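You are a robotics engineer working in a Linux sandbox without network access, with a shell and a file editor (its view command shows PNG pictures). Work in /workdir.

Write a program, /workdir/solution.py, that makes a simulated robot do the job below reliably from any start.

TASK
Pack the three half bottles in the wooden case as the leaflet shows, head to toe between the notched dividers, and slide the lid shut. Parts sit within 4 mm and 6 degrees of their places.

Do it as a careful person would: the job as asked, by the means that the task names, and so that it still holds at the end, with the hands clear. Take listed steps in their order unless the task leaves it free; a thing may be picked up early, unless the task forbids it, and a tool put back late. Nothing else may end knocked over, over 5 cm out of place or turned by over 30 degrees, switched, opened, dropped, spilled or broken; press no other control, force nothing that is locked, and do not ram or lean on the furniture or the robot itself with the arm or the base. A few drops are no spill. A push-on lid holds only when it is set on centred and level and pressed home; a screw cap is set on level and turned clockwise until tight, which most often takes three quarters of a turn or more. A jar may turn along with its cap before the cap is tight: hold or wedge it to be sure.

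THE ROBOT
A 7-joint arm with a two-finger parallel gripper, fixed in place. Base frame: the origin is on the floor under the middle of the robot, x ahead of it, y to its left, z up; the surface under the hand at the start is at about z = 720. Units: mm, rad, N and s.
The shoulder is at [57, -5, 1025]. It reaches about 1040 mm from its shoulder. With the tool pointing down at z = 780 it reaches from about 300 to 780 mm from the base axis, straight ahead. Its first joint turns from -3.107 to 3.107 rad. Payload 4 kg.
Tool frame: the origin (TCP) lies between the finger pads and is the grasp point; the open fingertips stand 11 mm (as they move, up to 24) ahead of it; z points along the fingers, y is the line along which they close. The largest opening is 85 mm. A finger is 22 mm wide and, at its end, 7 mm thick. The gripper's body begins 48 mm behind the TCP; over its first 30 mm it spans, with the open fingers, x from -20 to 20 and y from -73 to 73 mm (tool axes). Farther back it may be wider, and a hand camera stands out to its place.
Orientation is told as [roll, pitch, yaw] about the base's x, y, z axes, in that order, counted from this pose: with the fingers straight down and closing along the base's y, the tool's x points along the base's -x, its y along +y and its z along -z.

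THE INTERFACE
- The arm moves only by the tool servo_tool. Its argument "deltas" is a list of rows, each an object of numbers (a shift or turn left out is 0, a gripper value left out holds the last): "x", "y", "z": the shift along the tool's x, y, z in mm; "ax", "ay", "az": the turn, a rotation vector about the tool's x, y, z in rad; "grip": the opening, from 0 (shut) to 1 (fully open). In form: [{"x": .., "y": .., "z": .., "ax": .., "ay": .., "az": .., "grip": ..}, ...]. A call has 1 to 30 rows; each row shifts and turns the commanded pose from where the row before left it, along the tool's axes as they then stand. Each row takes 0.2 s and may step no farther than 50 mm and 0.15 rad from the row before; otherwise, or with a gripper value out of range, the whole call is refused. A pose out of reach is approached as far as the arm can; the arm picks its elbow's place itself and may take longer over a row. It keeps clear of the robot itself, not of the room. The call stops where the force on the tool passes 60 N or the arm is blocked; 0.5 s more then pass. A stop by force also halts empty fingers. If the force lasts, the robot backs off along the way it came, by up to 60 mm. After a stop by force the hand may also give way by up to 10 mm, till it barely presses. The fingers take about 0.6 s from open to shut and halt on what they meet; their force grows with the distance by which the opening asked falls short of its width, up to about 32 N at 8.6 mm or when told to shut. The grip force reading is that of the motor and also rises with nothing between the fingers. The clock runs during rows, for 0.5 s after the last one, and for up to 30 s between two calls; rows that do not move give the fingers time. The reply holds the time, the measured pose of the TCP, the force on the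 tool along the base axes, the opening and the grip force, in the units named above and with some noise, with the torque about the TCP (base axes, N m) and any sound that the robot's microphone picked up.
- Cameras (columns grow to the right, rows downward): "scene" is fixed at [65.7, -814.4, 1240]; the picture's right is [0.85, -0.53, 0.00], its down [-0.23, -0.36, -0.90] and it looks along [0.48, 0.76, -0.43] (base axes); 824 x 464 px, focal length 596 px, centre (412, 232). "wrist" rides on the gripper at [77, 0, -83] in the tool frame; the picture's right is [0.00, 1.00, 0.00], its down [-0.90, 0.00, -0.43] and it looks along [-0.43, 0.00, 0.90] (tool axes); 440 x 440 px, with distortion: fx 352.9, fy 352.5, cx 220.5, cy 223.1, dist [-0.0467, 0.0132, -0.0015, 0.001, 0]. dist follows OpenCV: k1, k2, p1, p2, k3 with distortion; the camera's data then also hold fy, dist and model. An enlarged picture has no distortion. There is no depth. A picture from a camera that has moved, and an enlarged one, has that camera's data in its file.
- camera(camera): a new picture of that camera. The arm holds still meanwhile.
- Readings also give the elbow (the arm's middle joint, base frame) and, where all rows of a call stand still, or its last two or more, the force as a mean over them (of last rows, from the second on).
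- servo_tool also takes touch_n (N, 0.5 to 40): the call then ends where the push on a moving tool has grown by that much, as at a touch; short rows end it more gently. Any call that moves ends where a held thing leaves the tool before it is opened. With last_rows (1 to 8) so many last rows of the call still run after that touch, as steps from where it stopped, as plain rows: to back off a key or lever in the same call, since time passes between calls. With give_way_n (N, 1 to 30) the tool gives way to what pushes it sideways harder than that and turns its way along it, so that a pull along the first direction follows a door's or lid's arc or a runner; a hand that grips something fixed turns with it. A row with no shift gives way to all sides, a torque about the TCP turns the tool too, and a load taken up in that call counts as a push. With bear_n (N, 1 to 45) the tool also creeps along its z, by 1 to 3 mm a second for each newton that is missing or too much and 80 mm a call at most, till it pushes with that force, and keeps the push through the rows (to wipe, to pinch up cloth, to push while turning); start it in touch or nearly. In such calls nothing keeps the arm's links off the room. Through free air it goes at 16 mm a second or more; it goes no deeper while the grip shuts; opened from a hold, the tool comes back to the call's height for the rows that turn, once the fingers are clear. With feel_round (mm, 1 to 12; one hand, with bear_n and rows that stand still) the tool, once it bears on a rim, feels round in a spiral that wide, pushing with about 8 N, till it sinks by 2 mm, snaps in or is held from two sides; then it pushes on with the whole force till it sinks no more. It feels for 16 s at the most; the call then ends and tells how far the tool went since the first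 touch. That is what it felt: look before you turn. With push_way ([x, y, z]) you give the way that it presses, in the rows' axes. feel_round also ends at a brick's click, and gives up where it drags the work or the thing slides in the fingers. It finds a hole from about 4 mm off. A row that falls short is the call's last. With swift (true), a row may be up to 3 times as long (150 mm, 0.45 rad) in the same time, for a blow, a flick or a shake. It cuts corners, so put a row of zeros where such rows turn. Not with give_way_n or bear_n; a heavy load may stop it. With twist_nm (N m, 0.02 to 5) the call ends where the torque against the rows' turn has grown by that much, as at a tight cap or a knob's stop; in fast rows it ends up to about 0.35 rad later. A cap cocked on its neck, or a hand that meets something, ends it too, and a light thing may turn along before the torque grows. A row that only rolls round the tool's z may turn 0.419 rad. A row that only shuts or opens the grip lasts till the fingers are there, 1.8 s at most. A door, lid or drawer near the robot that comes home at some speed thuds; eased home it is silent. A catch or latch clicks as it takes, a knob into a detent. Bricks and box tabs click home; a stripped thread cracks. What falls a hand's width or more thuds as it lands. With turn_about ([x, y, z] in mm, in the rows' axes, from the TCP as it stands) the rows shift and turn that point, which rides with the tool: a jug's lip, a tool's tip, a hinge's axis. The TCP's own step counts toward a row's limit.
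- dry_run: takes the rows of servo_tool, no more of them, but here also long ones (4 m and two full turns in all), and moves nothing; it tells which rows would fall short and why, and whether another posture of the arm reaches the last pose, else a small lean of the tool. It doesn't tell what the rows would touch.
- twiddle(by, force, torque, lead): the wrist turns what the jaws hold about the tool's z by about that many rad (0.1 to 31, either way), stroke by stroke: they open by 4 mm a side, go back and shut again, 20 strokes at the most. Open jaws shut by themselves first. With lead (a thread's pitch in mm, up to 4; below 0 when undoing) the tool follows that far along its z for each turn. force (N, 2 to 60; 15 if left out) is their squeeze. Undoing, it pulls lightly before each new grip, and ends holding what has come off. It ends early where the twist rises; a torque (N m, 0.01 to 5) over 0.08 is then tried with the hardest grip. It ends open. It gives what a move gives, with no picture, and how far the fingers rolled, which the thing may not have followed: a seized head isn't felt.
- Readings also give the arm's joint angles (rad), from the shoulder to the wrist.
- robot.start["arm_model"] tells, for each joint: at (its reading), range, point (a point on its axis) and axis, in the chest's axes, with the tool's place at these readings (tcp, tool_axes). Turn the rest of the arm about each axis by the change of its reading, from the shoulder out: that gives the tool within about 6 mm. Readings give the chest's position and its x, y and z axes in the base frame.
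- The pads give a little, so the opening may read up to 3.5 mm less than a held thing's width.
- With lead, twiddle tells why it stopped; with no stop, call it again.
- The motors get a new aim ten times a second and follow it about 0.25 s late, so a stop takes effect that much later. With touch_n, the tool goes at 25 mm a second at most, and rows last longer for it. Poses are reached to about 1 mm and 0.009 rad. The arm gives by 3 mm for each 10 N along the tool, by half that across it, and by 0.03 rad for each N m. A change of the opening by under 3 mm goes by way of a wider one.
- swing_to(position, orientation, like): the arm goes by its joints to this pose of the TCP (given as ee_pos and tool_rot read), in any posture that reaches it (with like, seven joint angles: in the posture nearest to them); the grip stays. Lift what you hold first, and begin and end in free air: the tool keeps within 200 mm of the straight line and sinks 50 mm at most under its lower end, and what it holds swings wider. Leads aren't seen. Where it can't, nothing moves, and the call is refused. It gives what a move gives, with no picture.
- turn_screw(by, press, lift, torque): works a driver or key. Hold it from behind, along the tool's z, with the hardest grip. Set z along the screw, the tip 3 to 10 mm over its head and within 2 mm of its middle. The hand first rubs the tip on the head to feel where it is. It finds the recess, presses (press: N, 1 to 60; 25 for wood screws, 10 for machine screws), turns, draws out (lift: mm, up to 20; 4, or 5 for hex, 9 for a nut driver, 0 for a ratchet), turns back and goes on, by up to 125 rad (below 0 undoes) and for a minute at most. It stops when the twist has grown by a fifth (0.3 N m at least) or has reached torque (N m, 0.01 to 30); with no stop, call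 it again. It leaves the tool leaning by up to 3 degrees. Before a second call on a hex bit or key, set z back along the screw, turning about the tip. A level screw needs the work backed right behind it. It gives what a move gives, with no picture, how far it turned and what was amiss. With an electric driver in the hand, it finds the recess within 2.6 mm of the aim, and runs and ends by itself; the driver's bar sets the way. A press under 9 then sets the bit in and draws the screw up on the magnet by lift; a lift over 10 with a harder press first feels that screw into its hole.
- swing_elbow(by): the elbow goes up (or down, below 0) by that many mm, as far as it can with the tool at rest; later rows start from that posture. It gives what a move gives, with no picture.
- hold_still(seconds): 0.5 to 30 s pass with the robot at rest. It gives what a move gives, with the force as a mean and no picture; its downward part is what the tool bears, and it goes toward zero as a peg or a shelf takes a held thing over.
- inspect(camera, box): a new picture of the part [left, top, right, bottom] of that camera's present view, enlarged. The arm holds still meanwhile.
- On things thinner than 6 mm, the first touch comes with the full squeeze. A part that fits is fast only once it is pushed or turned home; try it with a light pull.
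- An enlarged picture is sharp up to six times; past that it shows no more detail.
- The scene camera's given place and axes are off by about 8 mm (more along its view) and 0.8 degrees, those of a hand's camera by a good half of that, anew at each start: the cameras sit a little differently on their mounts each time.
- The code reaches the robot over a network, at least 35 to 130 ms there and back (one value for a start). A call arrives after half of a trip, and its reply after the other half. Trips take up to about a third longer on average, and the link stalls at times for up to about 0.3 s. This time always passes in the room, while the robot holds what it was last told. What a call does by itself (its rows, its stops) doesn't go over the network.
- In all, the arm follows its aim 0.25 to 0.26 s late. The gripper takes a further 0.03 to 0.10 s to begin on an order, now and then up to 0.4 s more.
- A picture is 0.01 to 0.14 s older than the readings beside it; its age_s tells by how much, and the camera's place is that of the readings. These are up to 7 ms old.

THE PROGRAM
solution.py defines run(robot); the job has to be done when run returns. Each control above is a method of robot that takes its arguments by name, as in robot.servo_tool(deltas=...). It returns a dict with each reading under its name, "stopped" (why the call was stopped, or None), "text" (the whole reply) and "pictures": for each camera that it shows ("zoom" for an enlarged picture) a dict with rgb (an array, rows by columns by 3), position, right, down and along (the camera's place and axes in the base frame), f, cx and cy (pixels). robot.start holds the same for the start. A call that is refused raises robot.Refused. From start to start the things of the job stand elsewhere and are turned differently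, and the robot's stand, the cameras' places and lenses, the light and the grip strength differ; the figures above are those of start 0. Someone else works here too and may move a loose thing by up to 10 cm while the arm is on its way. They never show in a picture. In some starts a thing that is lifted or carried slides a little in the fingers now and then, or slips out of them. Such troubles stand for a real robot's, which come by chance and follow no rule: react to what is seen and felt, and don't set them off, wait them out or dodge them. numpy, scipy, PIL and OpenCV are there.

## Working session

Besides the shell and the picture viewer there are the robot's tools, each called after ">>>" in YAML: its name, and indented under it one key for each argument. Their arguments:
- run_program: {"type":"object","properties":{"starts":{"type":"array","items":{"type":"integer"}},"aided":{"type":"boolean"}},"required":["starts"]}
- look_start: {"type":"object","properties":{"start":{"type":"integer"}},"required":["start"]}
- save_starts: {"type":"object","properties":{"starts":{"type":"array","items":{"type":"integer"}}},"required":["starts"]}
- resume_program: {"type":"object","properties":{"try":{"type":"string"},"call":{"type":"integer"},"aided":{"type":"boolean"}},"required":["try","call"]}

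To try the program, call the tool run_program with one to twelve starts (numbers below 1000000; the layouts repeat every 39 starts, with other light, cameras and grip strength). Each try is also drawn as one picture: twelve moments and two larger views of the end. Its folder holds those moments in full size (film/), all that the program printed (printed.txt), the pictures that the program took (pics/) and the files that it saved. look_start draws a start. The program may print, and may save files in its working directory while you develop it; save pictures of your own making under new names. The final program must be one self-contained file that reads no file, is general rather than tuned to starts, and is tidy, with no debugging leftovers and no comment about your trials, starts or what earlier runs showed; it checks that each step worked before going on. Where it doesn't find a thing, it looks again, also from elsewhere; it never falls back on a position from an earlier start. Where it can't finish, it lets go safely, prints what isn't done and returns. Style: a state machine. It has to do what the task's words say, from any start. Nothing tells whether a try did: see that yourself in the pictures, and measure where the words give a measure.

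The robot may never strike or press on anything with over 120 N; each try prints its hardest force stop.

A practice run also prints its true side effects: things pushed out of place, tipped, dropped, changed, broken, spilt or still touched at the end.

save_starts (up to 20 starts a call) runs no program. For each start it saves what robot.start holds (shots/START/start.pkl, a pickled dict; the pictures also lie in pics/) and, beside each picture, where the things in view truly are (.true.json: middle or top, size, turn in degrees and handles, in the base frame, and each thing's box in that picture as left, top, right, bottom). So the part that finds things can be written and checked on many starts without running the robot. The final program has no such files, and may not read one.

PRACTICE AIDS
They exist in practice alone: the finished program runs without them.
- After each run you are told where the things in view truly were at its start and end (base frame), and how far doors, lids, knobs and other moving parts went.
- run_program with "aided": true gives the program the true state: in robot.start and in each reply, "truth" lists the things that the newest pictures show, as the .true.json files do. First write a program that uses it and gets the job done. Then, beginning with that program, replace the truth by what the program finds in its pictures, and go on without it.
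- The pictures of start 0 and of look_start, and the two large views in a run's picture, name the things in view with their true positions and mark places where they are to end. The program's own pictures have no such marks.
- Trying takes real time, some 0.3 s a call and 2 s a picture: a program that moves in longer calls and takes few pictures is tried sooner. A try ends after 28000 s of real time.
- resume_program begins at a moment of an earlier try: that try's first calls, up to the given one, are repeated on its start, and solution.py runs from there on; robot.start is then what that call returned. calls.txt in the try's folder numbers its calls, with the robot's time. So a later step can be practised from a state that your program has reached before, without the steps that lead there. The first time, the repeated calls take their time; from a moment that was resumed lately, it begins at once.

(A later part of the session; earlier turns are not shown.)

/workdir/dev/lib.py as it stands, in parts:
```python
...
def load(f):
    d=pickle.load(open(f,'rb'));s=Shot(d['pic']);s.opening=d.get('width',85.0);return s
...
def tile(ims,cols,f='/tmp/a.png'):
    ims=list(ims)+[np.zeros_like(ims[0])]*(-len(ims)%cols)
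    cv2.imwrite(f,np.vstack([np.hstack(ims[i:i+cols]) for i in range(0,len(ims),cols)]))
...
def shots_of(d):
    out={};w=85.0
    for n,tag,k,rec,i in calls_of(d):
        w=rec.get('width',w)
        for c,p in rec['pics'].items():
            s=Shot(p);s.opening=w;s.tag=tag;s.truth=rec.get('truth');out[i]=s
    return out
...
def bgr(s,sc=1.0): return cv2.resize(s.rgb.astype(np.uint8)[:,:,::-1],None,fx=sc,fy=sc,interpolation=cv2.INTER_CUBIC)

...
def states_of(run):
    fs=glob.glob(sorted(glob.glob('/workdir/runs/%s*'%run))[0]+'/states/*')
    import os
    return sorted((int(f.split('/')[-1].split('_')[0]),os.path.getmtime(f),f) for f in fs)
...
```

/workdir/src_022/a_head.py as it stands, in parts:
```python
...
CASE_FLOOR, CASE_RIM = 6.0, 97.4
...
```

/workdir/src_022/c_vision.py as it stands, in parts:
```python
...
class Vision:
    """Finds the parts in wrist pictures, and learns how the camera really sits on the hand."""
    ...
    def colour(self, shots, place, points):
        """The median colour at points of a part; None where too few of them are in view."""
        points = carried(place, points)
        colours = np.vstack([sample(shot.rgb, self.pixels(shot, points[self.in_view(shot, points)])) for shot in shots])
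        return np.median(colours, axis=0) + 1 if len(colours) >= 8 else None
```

View /tmp/a.png

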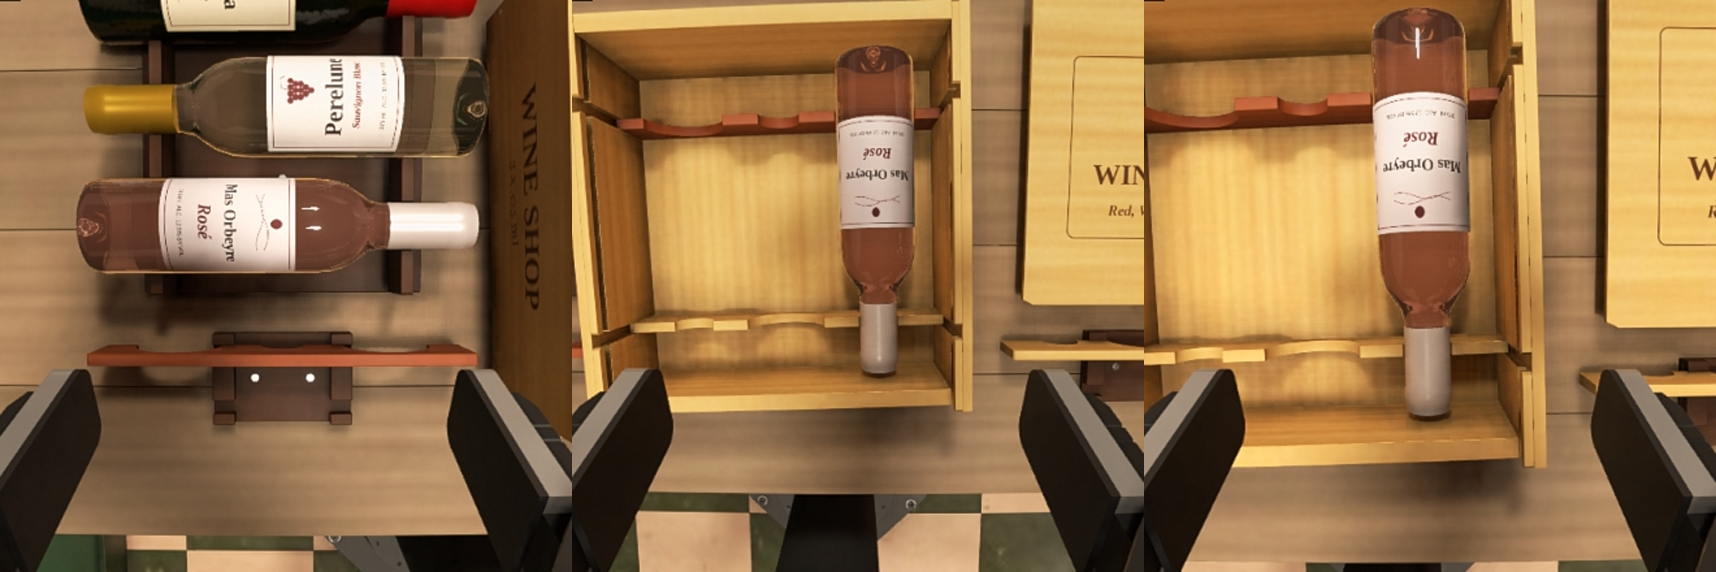

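```bash
cd /workdir && cat > /tmp/c2.py <<'E'
exec(open('/workdir/dev/lib.py').read())
R=pickle.load(open('/tmp/col.pkl','rb'));W={}
rim=[(x,s*131.5,CASE_RIM) for x in range(-120,121,20) for s in (-1,1)]
for run in sorted({r[1] for r in R}):
    S=shots_of(run);st=states_of(run);n,_,f=st[1];D=pickle.load(open(f,'rb'));v=Vision();v.mount=D['mount']
    W[run]=v.colour([S[i] for i in S if i<=n][3:8],D['case'],rim)
C=np.array(list(W.values()));print('wood R',np.percentile(C[:,0],[0,50,100]),'g/r',np.percentile(C[:,1]/C[:,0],[0,5,50,95,100]).round(2),'b/r',np.percentile(C[:,2]/C[:,0],[0,5,50,95,100]).round(2))
for k in ('rose','red ','whit','dark','pale'):
  for j in (4,):
    C=np.array([r[j]/W[r[1]] for r in R if r[0]==k and r[j] is not None])
    print(k,j,len(C),'R',np.percentile(C[:,0],[0,5,50,100]).round(2),'g/r',np.percentile(C[:,1]/C[:,0],[0,5,50,95,100]).round(2),'b/r',np.percentile(C[:,2]/C[:,0],[0,5,50,95,100]).round(2),'b/g',np.percentile(C[:,2]/C[:,1],[0,5,50,95,100]).round(2))
C=np.array([(r[5][1]/r[5][0])/(r[4][1]/r[4][0]) for r in R if r[0]=='rose']);print(np.percentile(C,[0,5,50,95,100]).round(2))
for r in sorted([r for r in R if r[0]=='dark'],key=lambda r:-r[4][1]/r[4][0])[:6]: print(r[:5],W[r[1]])
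for r in sorted([r for r in R if r[0]=='pale'],key=lambda r:r[4][1]/r[4][0])[:6]: print(r[:5],W[r[1]])
E
python3 /tmp/c2.py; python3 - <<'E'
exec(open('/workdir/dev/lib.py').read())
S=shots_of('022_start125');ids=[i for i in S if 'lid' in S[i].tag];print([(i,S[i].tag) for i in ids])
tile([bgr(S[i],1.0) for i in ids[:4]],4)
E
```

```text
wood R [184.25024414 222.56686401 256.        ] g/r [0.77 0.79 0.84 0.92 0.93] b/r [0.44 0.45 0.52 0.61 0.62]
rose 4 104 R [0.82 0.86 0.95 1.14] g/r [1.03 1.04 1.08 1.14 1.15] b/r [1.43 1.46 1.59 1.85 1.87] b/g [1.38 1.4  1.47 1.62 1.63]
red  4 170 R [0.6  0.76 0.9  1.04] g/r [0.13 0.15 0.3  0.37 0.43] b/r [0.18 0.21 0.45 0.57 0.65] b/g [1.18 1.32 1.47 1.61 1.64]
whit 4 93 R [0.4  0.43 0.65 0.86] g/r [0.74 0.77 0.84 0.9  0.93] b/r [0.24 0.26 0.31 0.45 0.54] b/g [0.32 0.33 0.37 0.49 0.59]
dark 4 167 R [0.13 0.15 0.56 0.77] g/r [0.52 0.55 0.6  0.63 0.68] b/r [0.41 0.48 0.58 0.68 0.75] b/g [0.78 0.83 0.98 1.09 1.12]
pale 4 151 R [0.69 0.75 0.86 1.06] g/r [0.84 0.86 0.91 0.98 0.99] b/r [0.69 0.72 0.84 0.95 0.98] b/g [0.8  0.84 0.93 0.97 0.99]
[0.59 0.6  0.64 0.67 0.68]
('dark', '019_start68', 53, 'CHECK', array([163.67682, 101.43602,  75.13933], dtype=float32)) [217.35107 198.95853 133.35947]
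('dark', '019_start65', 20, 'FIND', array([163.3198  ,  92.668304,  61.222424], dtype=float32)) [255.11613 238.05185 158.78929]
('dark', '019_start42', 20, 'FIND', array([148.99167 ,  83.684715,  55.197502], dtype=float32)) [231.58612 211.48877 140.10202]
('dark', '019_start68', 20, 'FIND', array([119.498764,  66.73486 ,  45.74202 ], dtype=float32)) [217.35107 198.95853 133.35947]
('dark', '020_start0', 54, 'SEARCH', array([110.50894 ,  61.704796,  41.458057], dtype=float32)) [187.80273 158.90996  96.08736]
('dark', '019_start42', 207, 'FIND', array([135.78061 ,  75.66425 ,  49.792847], dtype=float32)) [231.58612 211.48877 140.10202]
('pale', '022_start100', 88, 'CHECK', array([163.02214 , 110.302734,  56.66209 ], dtype=float32)) [216.48364 171.38907  95.59563]
('pale', '022_start100', 295, 'CHECK', array([172.2956  , 116.91987 ,  61.974518], dtype=float32)) [216.48364 171.38907  95.59563]
('pale', '022_start105', 86, 'CHECK', array([149.03787 , 101.4453  ,  49.947334], dtype=float32)) [208.31871  169.36302   96.246445]
('pale', '020_start12', 165, 'CHECK', array([140.7398  ,  96.6921  ,  55.400642], dtype=float32)) [204.47267 158.39896  93.96312]
('pale', '022_start137', 86, 'CHECK', array([173.25375, 119.55687,  63.89383], dtype=float32)) [228.35951 180.      102.03721]
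('pale', '020_start4', 111, 'CHECK', array([164.09344 , 113.91302 ,  59.589725], dtype=float32)) [214.81291 171.38562  96.30908]
[(316, 'FIND lid'), (319, 'PICK lid'), (323, 'PICK lid'), (353, 'CHECK lid'), (355, 'CHECK lid')]
```

View /workdir/runs/022_start125/film.png

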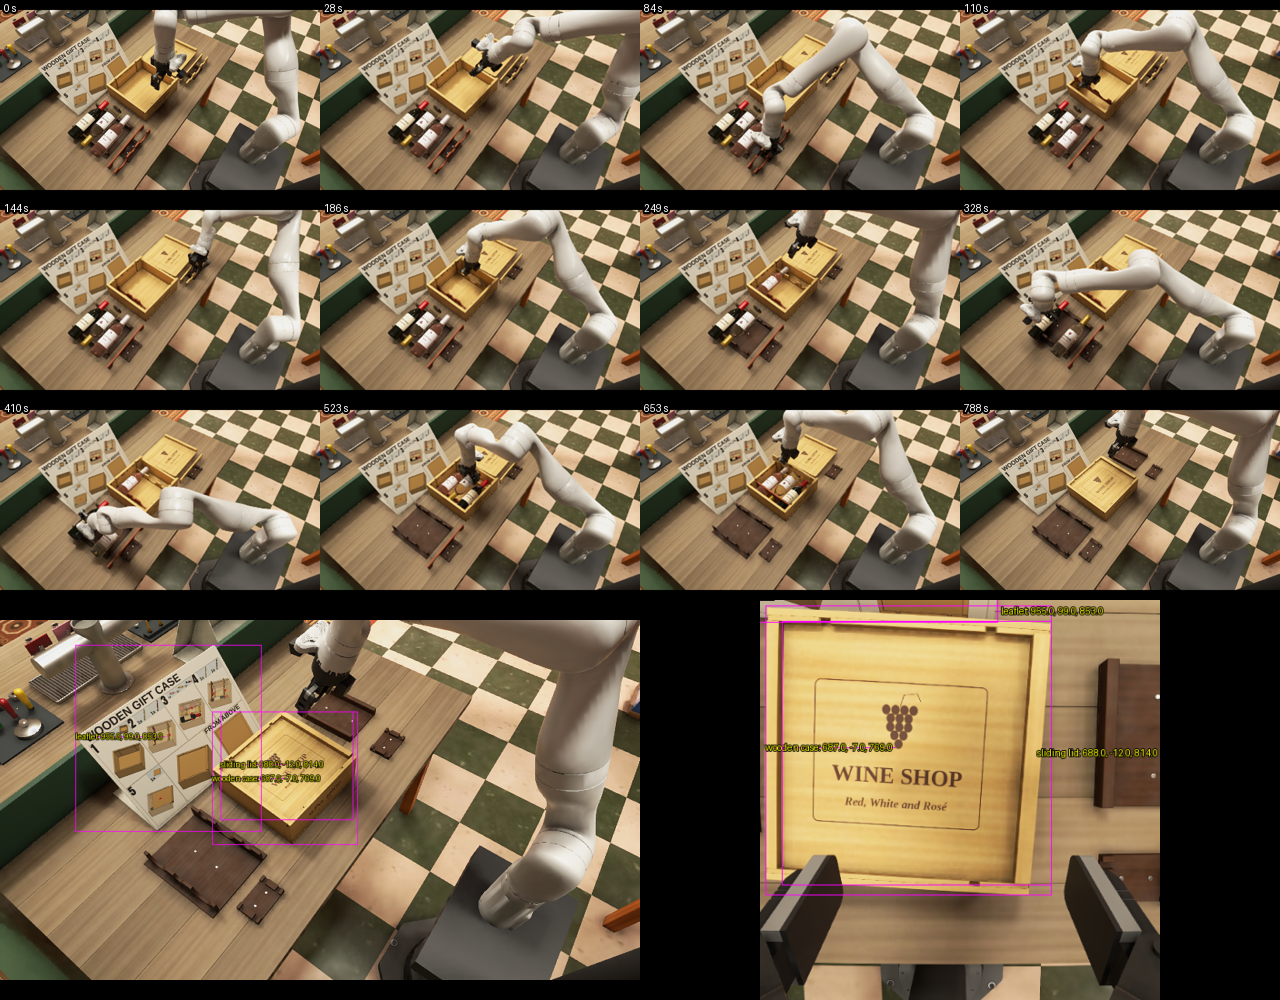

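```bash
cd /workdir && wc -l src/*.py && cat src/a_head.py src/b_arm.py
```

```text
   98 src/a_head.py
  242 src/b_arm.py
  456 src/c_vision.py
  202 src/d_parts.py
  171 src/e_scene.py
  168 src/f_plan.py
  515 src/g_machine.py
 1852 total
"""Pack three half bottles between notched dividers in a wooden case and slide its lid shut.

Units are mm, rad, N and s. A pose is a 4 x 4 matrix in the robot's base frame.
"""
import contextlib
import enum
import functools
import itertools
import math

import cv2
import numpy as np
from scipy import fft, ndimage
from scipy.spatial.transform import Rotation

TABLE_Z = 720.0

# The case: origin on the table under its middle, +x toward the mouth where the lid goes in.
CASE_HALF_X, CASE_HALF_Y, WALL = 137.0, 135.0, 12.0
CASE_FLOOR, CASE_RIM = 6.0, 97.4
GROOVE_LOW, GROOVE_HIGH = 83.4, 90.6
SLOT_X, SLOT_BACK = 80.0, 128.0

# A divider: origin in its middle, x along it, z up.
DIVIDER_HALF_LENGTH, DIVIDER_HALF_THICK, DIVIDER_HALF_HEIGHT = 127.0, 4.0, 19.0
NOTCH_PITCH, BODY_NOTCH, NECK_NOTCH = 74.0, 30.5, 15.5

# A bottle: origin on its axis at half its length, +x toward the neck.
BOTTLE_HALF_LENGTH, BOTTLE_RADIUS, NECK_RADIUS = 120.0, 30.0, 15.0

# The lid: origin in the middle of its underside, +x toward the batten.
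LID_HALF_X, LID_HALF_Y, LID_THICK = 130.5, 127.0, 6.0
BATTEN_WIDTH, BATTEN_HALF_LENGTH, BATTEN_TOP = 16.0, 122.0, 22.0

X, Y, Z = np.eye(3)


# ---------------------------------------------------------------- poses

def pose(position=(0.0, 0.0, 0.0), turn=(0.0, 0.0, 0.0)):
    """The pose at a position, turned by a rotation vector."""
    matrix = np.eye(4)
    matrix[:3, :3] = cv2.Rodrigues(np.array(turn, float))[0]
    matrix[:3, 3] = position
    return matrix


def turned(axis, angle):
    return pose(turn=axis * angle)


def inverse(matrix):
    result = np.eye(4)
    result[:3, :3] = matrix[:3, :3].T
    result[:3, 3] = -matrix[:3, :3].T @ matrix[:3, 3]
    return result


def carried(matrix, points):
    """Points given in a pose's own frame, in the frame that the pose is given in."""
    return np.asarray(points, float) @ matrix[:3, :3].T + matrix[:3, 3]


def shifted(matrix, offset):
    """The pose moved along the base's axes."""
    return pose(offset) @ matrix


def turn_of(matrix):
    return Rotation.from_matrix(matrix[:3, :3]).as_rotvec()


def yaw_of(matrix):
    return math.atan2(matrix[1, 0], matrix[0, 0])


def wrapped(angle):
    return (angle + math.pi) % (2 * math.pi) - math.pi


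def norm(vector):
    return float(np.linalg.norm(vector))


def apart(first, second):
    """The distance and the angle between two poses."""
    step = inverse(first) @ second
    return norm(step[:3, 3]), norm(turn_of(step))


def between(first, second, share):
    result = first @ pose(turn=share * turn_of(inverse(first) @ second))
    result[:3, 3] = first[:3, 3] + share * (second[:3, 3] - first[:3, 3])
    return result


TOOL_DOWN = turned(Y, math.pi)
CAMERA_ON_TOOL = pose((77.0, 0.0, -83.3), -0.4448 * Y) @ turned(Z, math.pi / 2)


# ---------------------------------------------------------------- the arm

class Setback(Exception):
    """A step did not work out."""


def tool_pose(position, heading, lean=(0.0, 0.0, 0.0)):
    """The tool pointing down, turned by a heading, then leaned by a rotation vector in the base's axes."""
    return pose(position, lean) @ turned(Z, heading) @ TOOL_DOWN


def heading_of(tool):
    _, _, z, w = Rotation.from_matrix((tool @ inverse(TOOL_DOWN))[:3, :3]).as_quat()
    return wrapped(2 * math.atan2(z, w))


def backed(tool, distance):
    """The tool drawn back along its own axis."""
    return tool @ pose((0, 0, -distance))


def tip_reach(opening):
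    """How far the fingertips stand ahead of the TCP."""
    return math.sqrt(57.15 ** 2 - (opening / 2 - 5.0) ** 2) - 32.9


@functools.lru_cache
def hand_points(opening):
    """Points on the outside of the hand, in the tool's frame."""
    half, tip = opening / 2, tip_reach(opening)
    outline = [(0, 0), (7, 0), (14, 6.5), (14, 14), (14, 22), (14, 30), (14, 38), (20, 41), (26, 43.5), (30, 46.5),
               (33, 50)]
    outline = [(half + out, tip - back) for out, back in outline]
    outline += list(np.linspace(outline[-1], (72 - (85 - opening) / 10, -68), 9))
    points = [(x, s * y, z) for y, z in outline for s in (-1, 1) for x in (-11, 0, 11)]
    points += [(x, y, -50) for x in (-20, 20) for y in np.linspace(-30, 30, 7)]
    camera = [(45, -100), (55, -94), (65, -87), (73, -83), (81, -79), (90, -75), (94, -84), (98, -92), (102, -101)]
    points += [(x, y, z) for x, z in [*camera, (-45, -83), (-56, -83), (-56, -94), (-56, -105)] for y in (-16, -5, 5, 16)]
    points += [(x, y, z) for x in (56, 66, 76) for y in np.linspace(-46, 46, 9) for z in (-138, -160)]
    return np.array(points)


WRIST_RADIUS, WRIST_AXIS = 49.0, np.outer(np.linspace(-115, -335, 12), Z)


def whole_steps(values, least):
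    """Values rounded to whole numbers; those under the least count as none."""
    return np.where(np.abs(values) < least, 0.0, np.round(values))


class Kinematics:
    """What the arm can reach with its elbow up, from the model that the robot gives at the start."""

    MOST_TORQUE = 36.5

    def __init__(self, start):
        model = start["arm_model"]
        points = np.array(model["point"])
        self.shoulder = np.array(start["chest position"]) + points[1] @ np.array(start["chest axes"])
        self.upper_arm, self.forearm = norm(points[3] - points[1]), norm(points[5] - points[3])
        self.hand = norm(points[5] - model["tcp"])
        self.limits = np.array(model["range"])[:, 1]

    def reach(self, tool):
        """From the shoulder to the wrist."""
        return tool[:3, 3] - self.hand * tool[:3, 2] - self.shoulder

    def azimuth(self, tool):
        x, y, _ = self.reach(tool)
        return math.atan2(y, x)

    def angles(self, tool):
        """The bend of the elbow, the bend of the wrist and the roll of the last joint."""
        reach, upper, fore = self.reach(tool), self.upper_arm, self.forearm
        span = norm(reach)
        ahead = reach / span
        up = (Z - ahead[2] * ahead) / math.hypot(ahead[0], ahead[1])
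        elbow = math.acos(min(1, max(-1, (span ** 2 - upper ** 2 - fore ** 2) / (2 * upper * fore))))
        droop = math.atan2(upper * math.sin(elbow), fore + upper * math.cos(elbow))
        x, y, z = (ahead * math.cos(droop) - up * math.sin(droop)) @ tool[:3, :3]
        return elbow, math.atan2(math.hypot(x, y), z), math.atan2(y, x)

    def drawn_in(self, tool):
        """The pose, moved toward the robot until the arm is not stretched and its wrist is not overbent."""
        outward = self.reach(tool) * (1, 1, 0)
        for distance in range(0, 200, 2):
            nearer = shifted(tool, -distance * outward / norm(outward))
            elbow, wrist, _ = self.angles(nearer)
            if elbow > 0.22 and wrist < self.limits[5] - 0.09:
                break
        return nearer

    def shoulder_torque(self, tool, elbow, load):
        """In N m, from the weights (N) that act at the elbow, at the wrist and at the TCP."""
        reach = self.reach(tool)
        outward = norm(reach[:2])
        rise = math.atan2(reach[2], outward) + math.atan2(self.forearm * math.sin(elbow),
                                                          self.upper_arm + self.forearm * math.cos(elbow))
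        levers = (self.upper_arm * math.cos(rise), outward, outward + self.hand * (tool[:2, 2] @ reach[:2]) / outward)
        return np.dot((19.4, 22.2, 11.5 + load), levers) / 1000

    def margin(self, tool, load=0.0):
        """How far, in rad, the arm keeps from its limits, from its stretched postures and from overload."""
        elbow, wrist, roll = self.angles(tool)
        return min(elbow - 0.25, self.limits[3] - 0.05 - elbow, wrist - 0.2, self.limits[5] - 0.1 - wrist,
                   self.limits[6] - 0.4 - abs(roll), (self.MOST_TORQUE - self.shoulder_torque(tool, elbow, load)) / 6,
                   (norm(self.reach(tool)[:2]) - 170) / 300)


class Arm:
    """Moves the tool by poses in the base frame and keeps the latest readings."""

    TURN_STEP = math.radians(0.5)

    def __init__(self, robot):
        self.robot = robot
        self.reply = robot.start
        self.kinematics = Kinematics(robot.start)
        self.held_width = 0.0
        self.bias = Shot(robot.start["pictures"]["wrist"]).tool[:3, 3] - robot.start["ee_pos"]

    @property
    def pose(self):
        result = pose(self.reply["ee_pos"] + self.bias)
        result[:3, :3] = Rotation.from_euler("xyz", self.reply["tool_rot"]).as_matrix()
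        return result @ TOOL_DOWN

    @property
    def opening(self):
        return self.reply["width"]

    def path(self, start, goal, step, turn):
        """Poses from start to goal, spinning the way round that the last joint allows."""
        arm = self.kinematics
        spin = wrapped(heading_of(goal) - heading_of(start))
        if apart(start, goal)[0] > 150 or abs(spin) > 0.3:
            wanted = arm.angles(goal)[2] - self.reply["joint angles"][6] + arm.azimuth(goal) - arm.azimuth(start)
            spin += 2 * math.pi * round((wanted - spin) / (2 * math.pi))
        unspun = goal.copy()
        unspun[:3, :3] = (turned(Z, -spin) @ goal)[:3, :3]
        distance, tilt = apart(start, unspun)
        count = max(1, math.ceil(max(distance / step, (abs(spin) + tilt) / turn)))
        speeds = np.r_[0.4, np.ones(count), 0.6, 0.25] if count > 1 and step > 10 else np.ones(count)
        poses = []
        for share in np.cumsum(speeds) / speeds.sum():
            poses.append(between(start, unspun, share))
            poses[-1][:3, :3] = (turned(Z, share * spin) @ poses[-1])[:3, :3]
        return [*map(arm.drawn_in, poses[:-1]), poses[-1]]

    @staticmethod
    def rows(start, poses):
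        """The rows that lead through the poses; a step that is too long for one row is split."""
        stops = [start]
        for goal in poses:
            distance, angle = apart(stops[-1], goal)
            count = max(1, math.ceil(max(distance / 49, angle / 0.147)))
            stops += [between(stops[-1], goal, (k + 1) / count) for k in range(count)]
        steps = [inverse(before) @ after for before, after in zip(stops, stops[1:])]
        return [dict(zip(("x", "y", "z", "ax", "ay", "az"), map(float, (*step[:3, 3], *turn_of(step))))) for step in steps]

    def send(self, rows, **options):
        """Run rows; tells why they were stopped, or None."""
        for first in range(0, len(rows), 30):
            try:
                self.reply = self.robot.servo_tool(deltas=rows[first:first + 30], **options)
            except self.robot.Refused as refusal:
                raise Setback(f"the move was refused: {refusal}") from refusal
            _st(self, '      send')  #DBG
            if self.opening < self.held_width - 5:
                self.held_width = 0.0
                raise Setback("it left the fingers")
            if self.reply["stopped"]:
                return self.reply["stopped"]
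        return None

    def move(self, *goals, step=45.0, turn=0.14, exact=True, **options):
        """Go through free air by way of the goals, and come to rest."""
        start = self.pose
        poses = [start]
        for goal in goals:
            poses += self.path(poses[-1], goal, step, turn)
        stopped = self.send(self.rows(start, poses[1:]) + [{}, {}], **options)
        distance, angle = apart(self.pose, goals[-1])
        if stopped or exact and (distance > 8 or angle > 0.06):
            raise Setback(f"the arm fell short: {stopped or 'out of reach'}")

    def is_twisted(self):
        """Whether the elbow has wandered far to the side, where the first joint soon meets its limit."""
        return abs(self.reply["joint angles"][0] - self.kinematics.azimuth(self.pose)) > 0.9

    def untwist(self):
        """Bring the elbow back up, in free air."""
        elbow, wrist, roll = self.kinematics.angles(self.pose)
        with contextlib.suppress(self.robot.Refused):
            self.reply = self.robot.swing_to(position=self.reply["ee_pos"], orientation=self.reply["tool_rot"],
                                             like=[self.kinematics.azimuth(self.pose), 0.4, 0.0, elbow, 0.0, wrist, roll])
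        _st(self, '      untwist')  #DBG

    def feel(self, goal, force, step=2.0, give_way=25.0):
        """Go slowly and straight toward the goal's place; tells whether something was touched on the way."""
        start = self.pose
        way = shifted(start, goal[:3, 3] - start[:3, 3])
        rows = self.rows(start, self.path(start, way, step, 1.0))
        return bool(self.send(rows, touch_n=force, give_way_n=give_way))

    def settle(self, goal, point=(0.0, 0.0, 0.0), slack=0.6):
        """Bring a point that rides with the tool to where the goal has it, as near as the arm's steps allow."""
        for attempt in range(6):
            start = self.pose
            turn = whole_steps(turn_of(goal @ inverse(start)) / self.TURN_STEP, slack + 0.15 * attempt)
            aim = pose(turn=self.TURN_STEP * turn) @ start
            aim[:3, 3] = start[:3, 3]
            shift = whole_steps(carried(goal, point) - carried(aim, point), slack + 0.12 * attempt)
            _p('      settle', attempt, (carried(goal, point) - carried(start, point)).round(1), (1000 * turn_of(goal @ inverse(start))).round(0))  #DBG
            if not (turn.any() or shift.any()):
                return
            if self.send(self.rows(start, self.path(start, shifted(aim, shift), 10, 0.05)), touch_n=10, give_way_n=25):
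                raise Setback("the hand met something")

    def load(self):
        """The mean force and torque on the tool at rest."""
        self.send([{}] * 4)
        return np.array(self.reply["wrist_force"]), np.array(self.reply["torque"])

    def grip(self, opening):
        self.held_width = 0.0
        self.send([{"grip": float(np.clip(opening / 85.0, 0, 1))}, {}])

    def clasp(self, width):
        """Shut the fingers on something of a width."""
        self.grip(0)
        if abs(self.opening + 1.5 - width) > 3.5:
            raise Setback("the fingers missed it")
        self.held_width = self.opening

    def shot(self):
        """A picture of the wrist camera."""
        shot = Shot(self.robot.camera(camera="wrist")["pictures"]["wrist"])
        shot.opening = self.opening
        return shot
```

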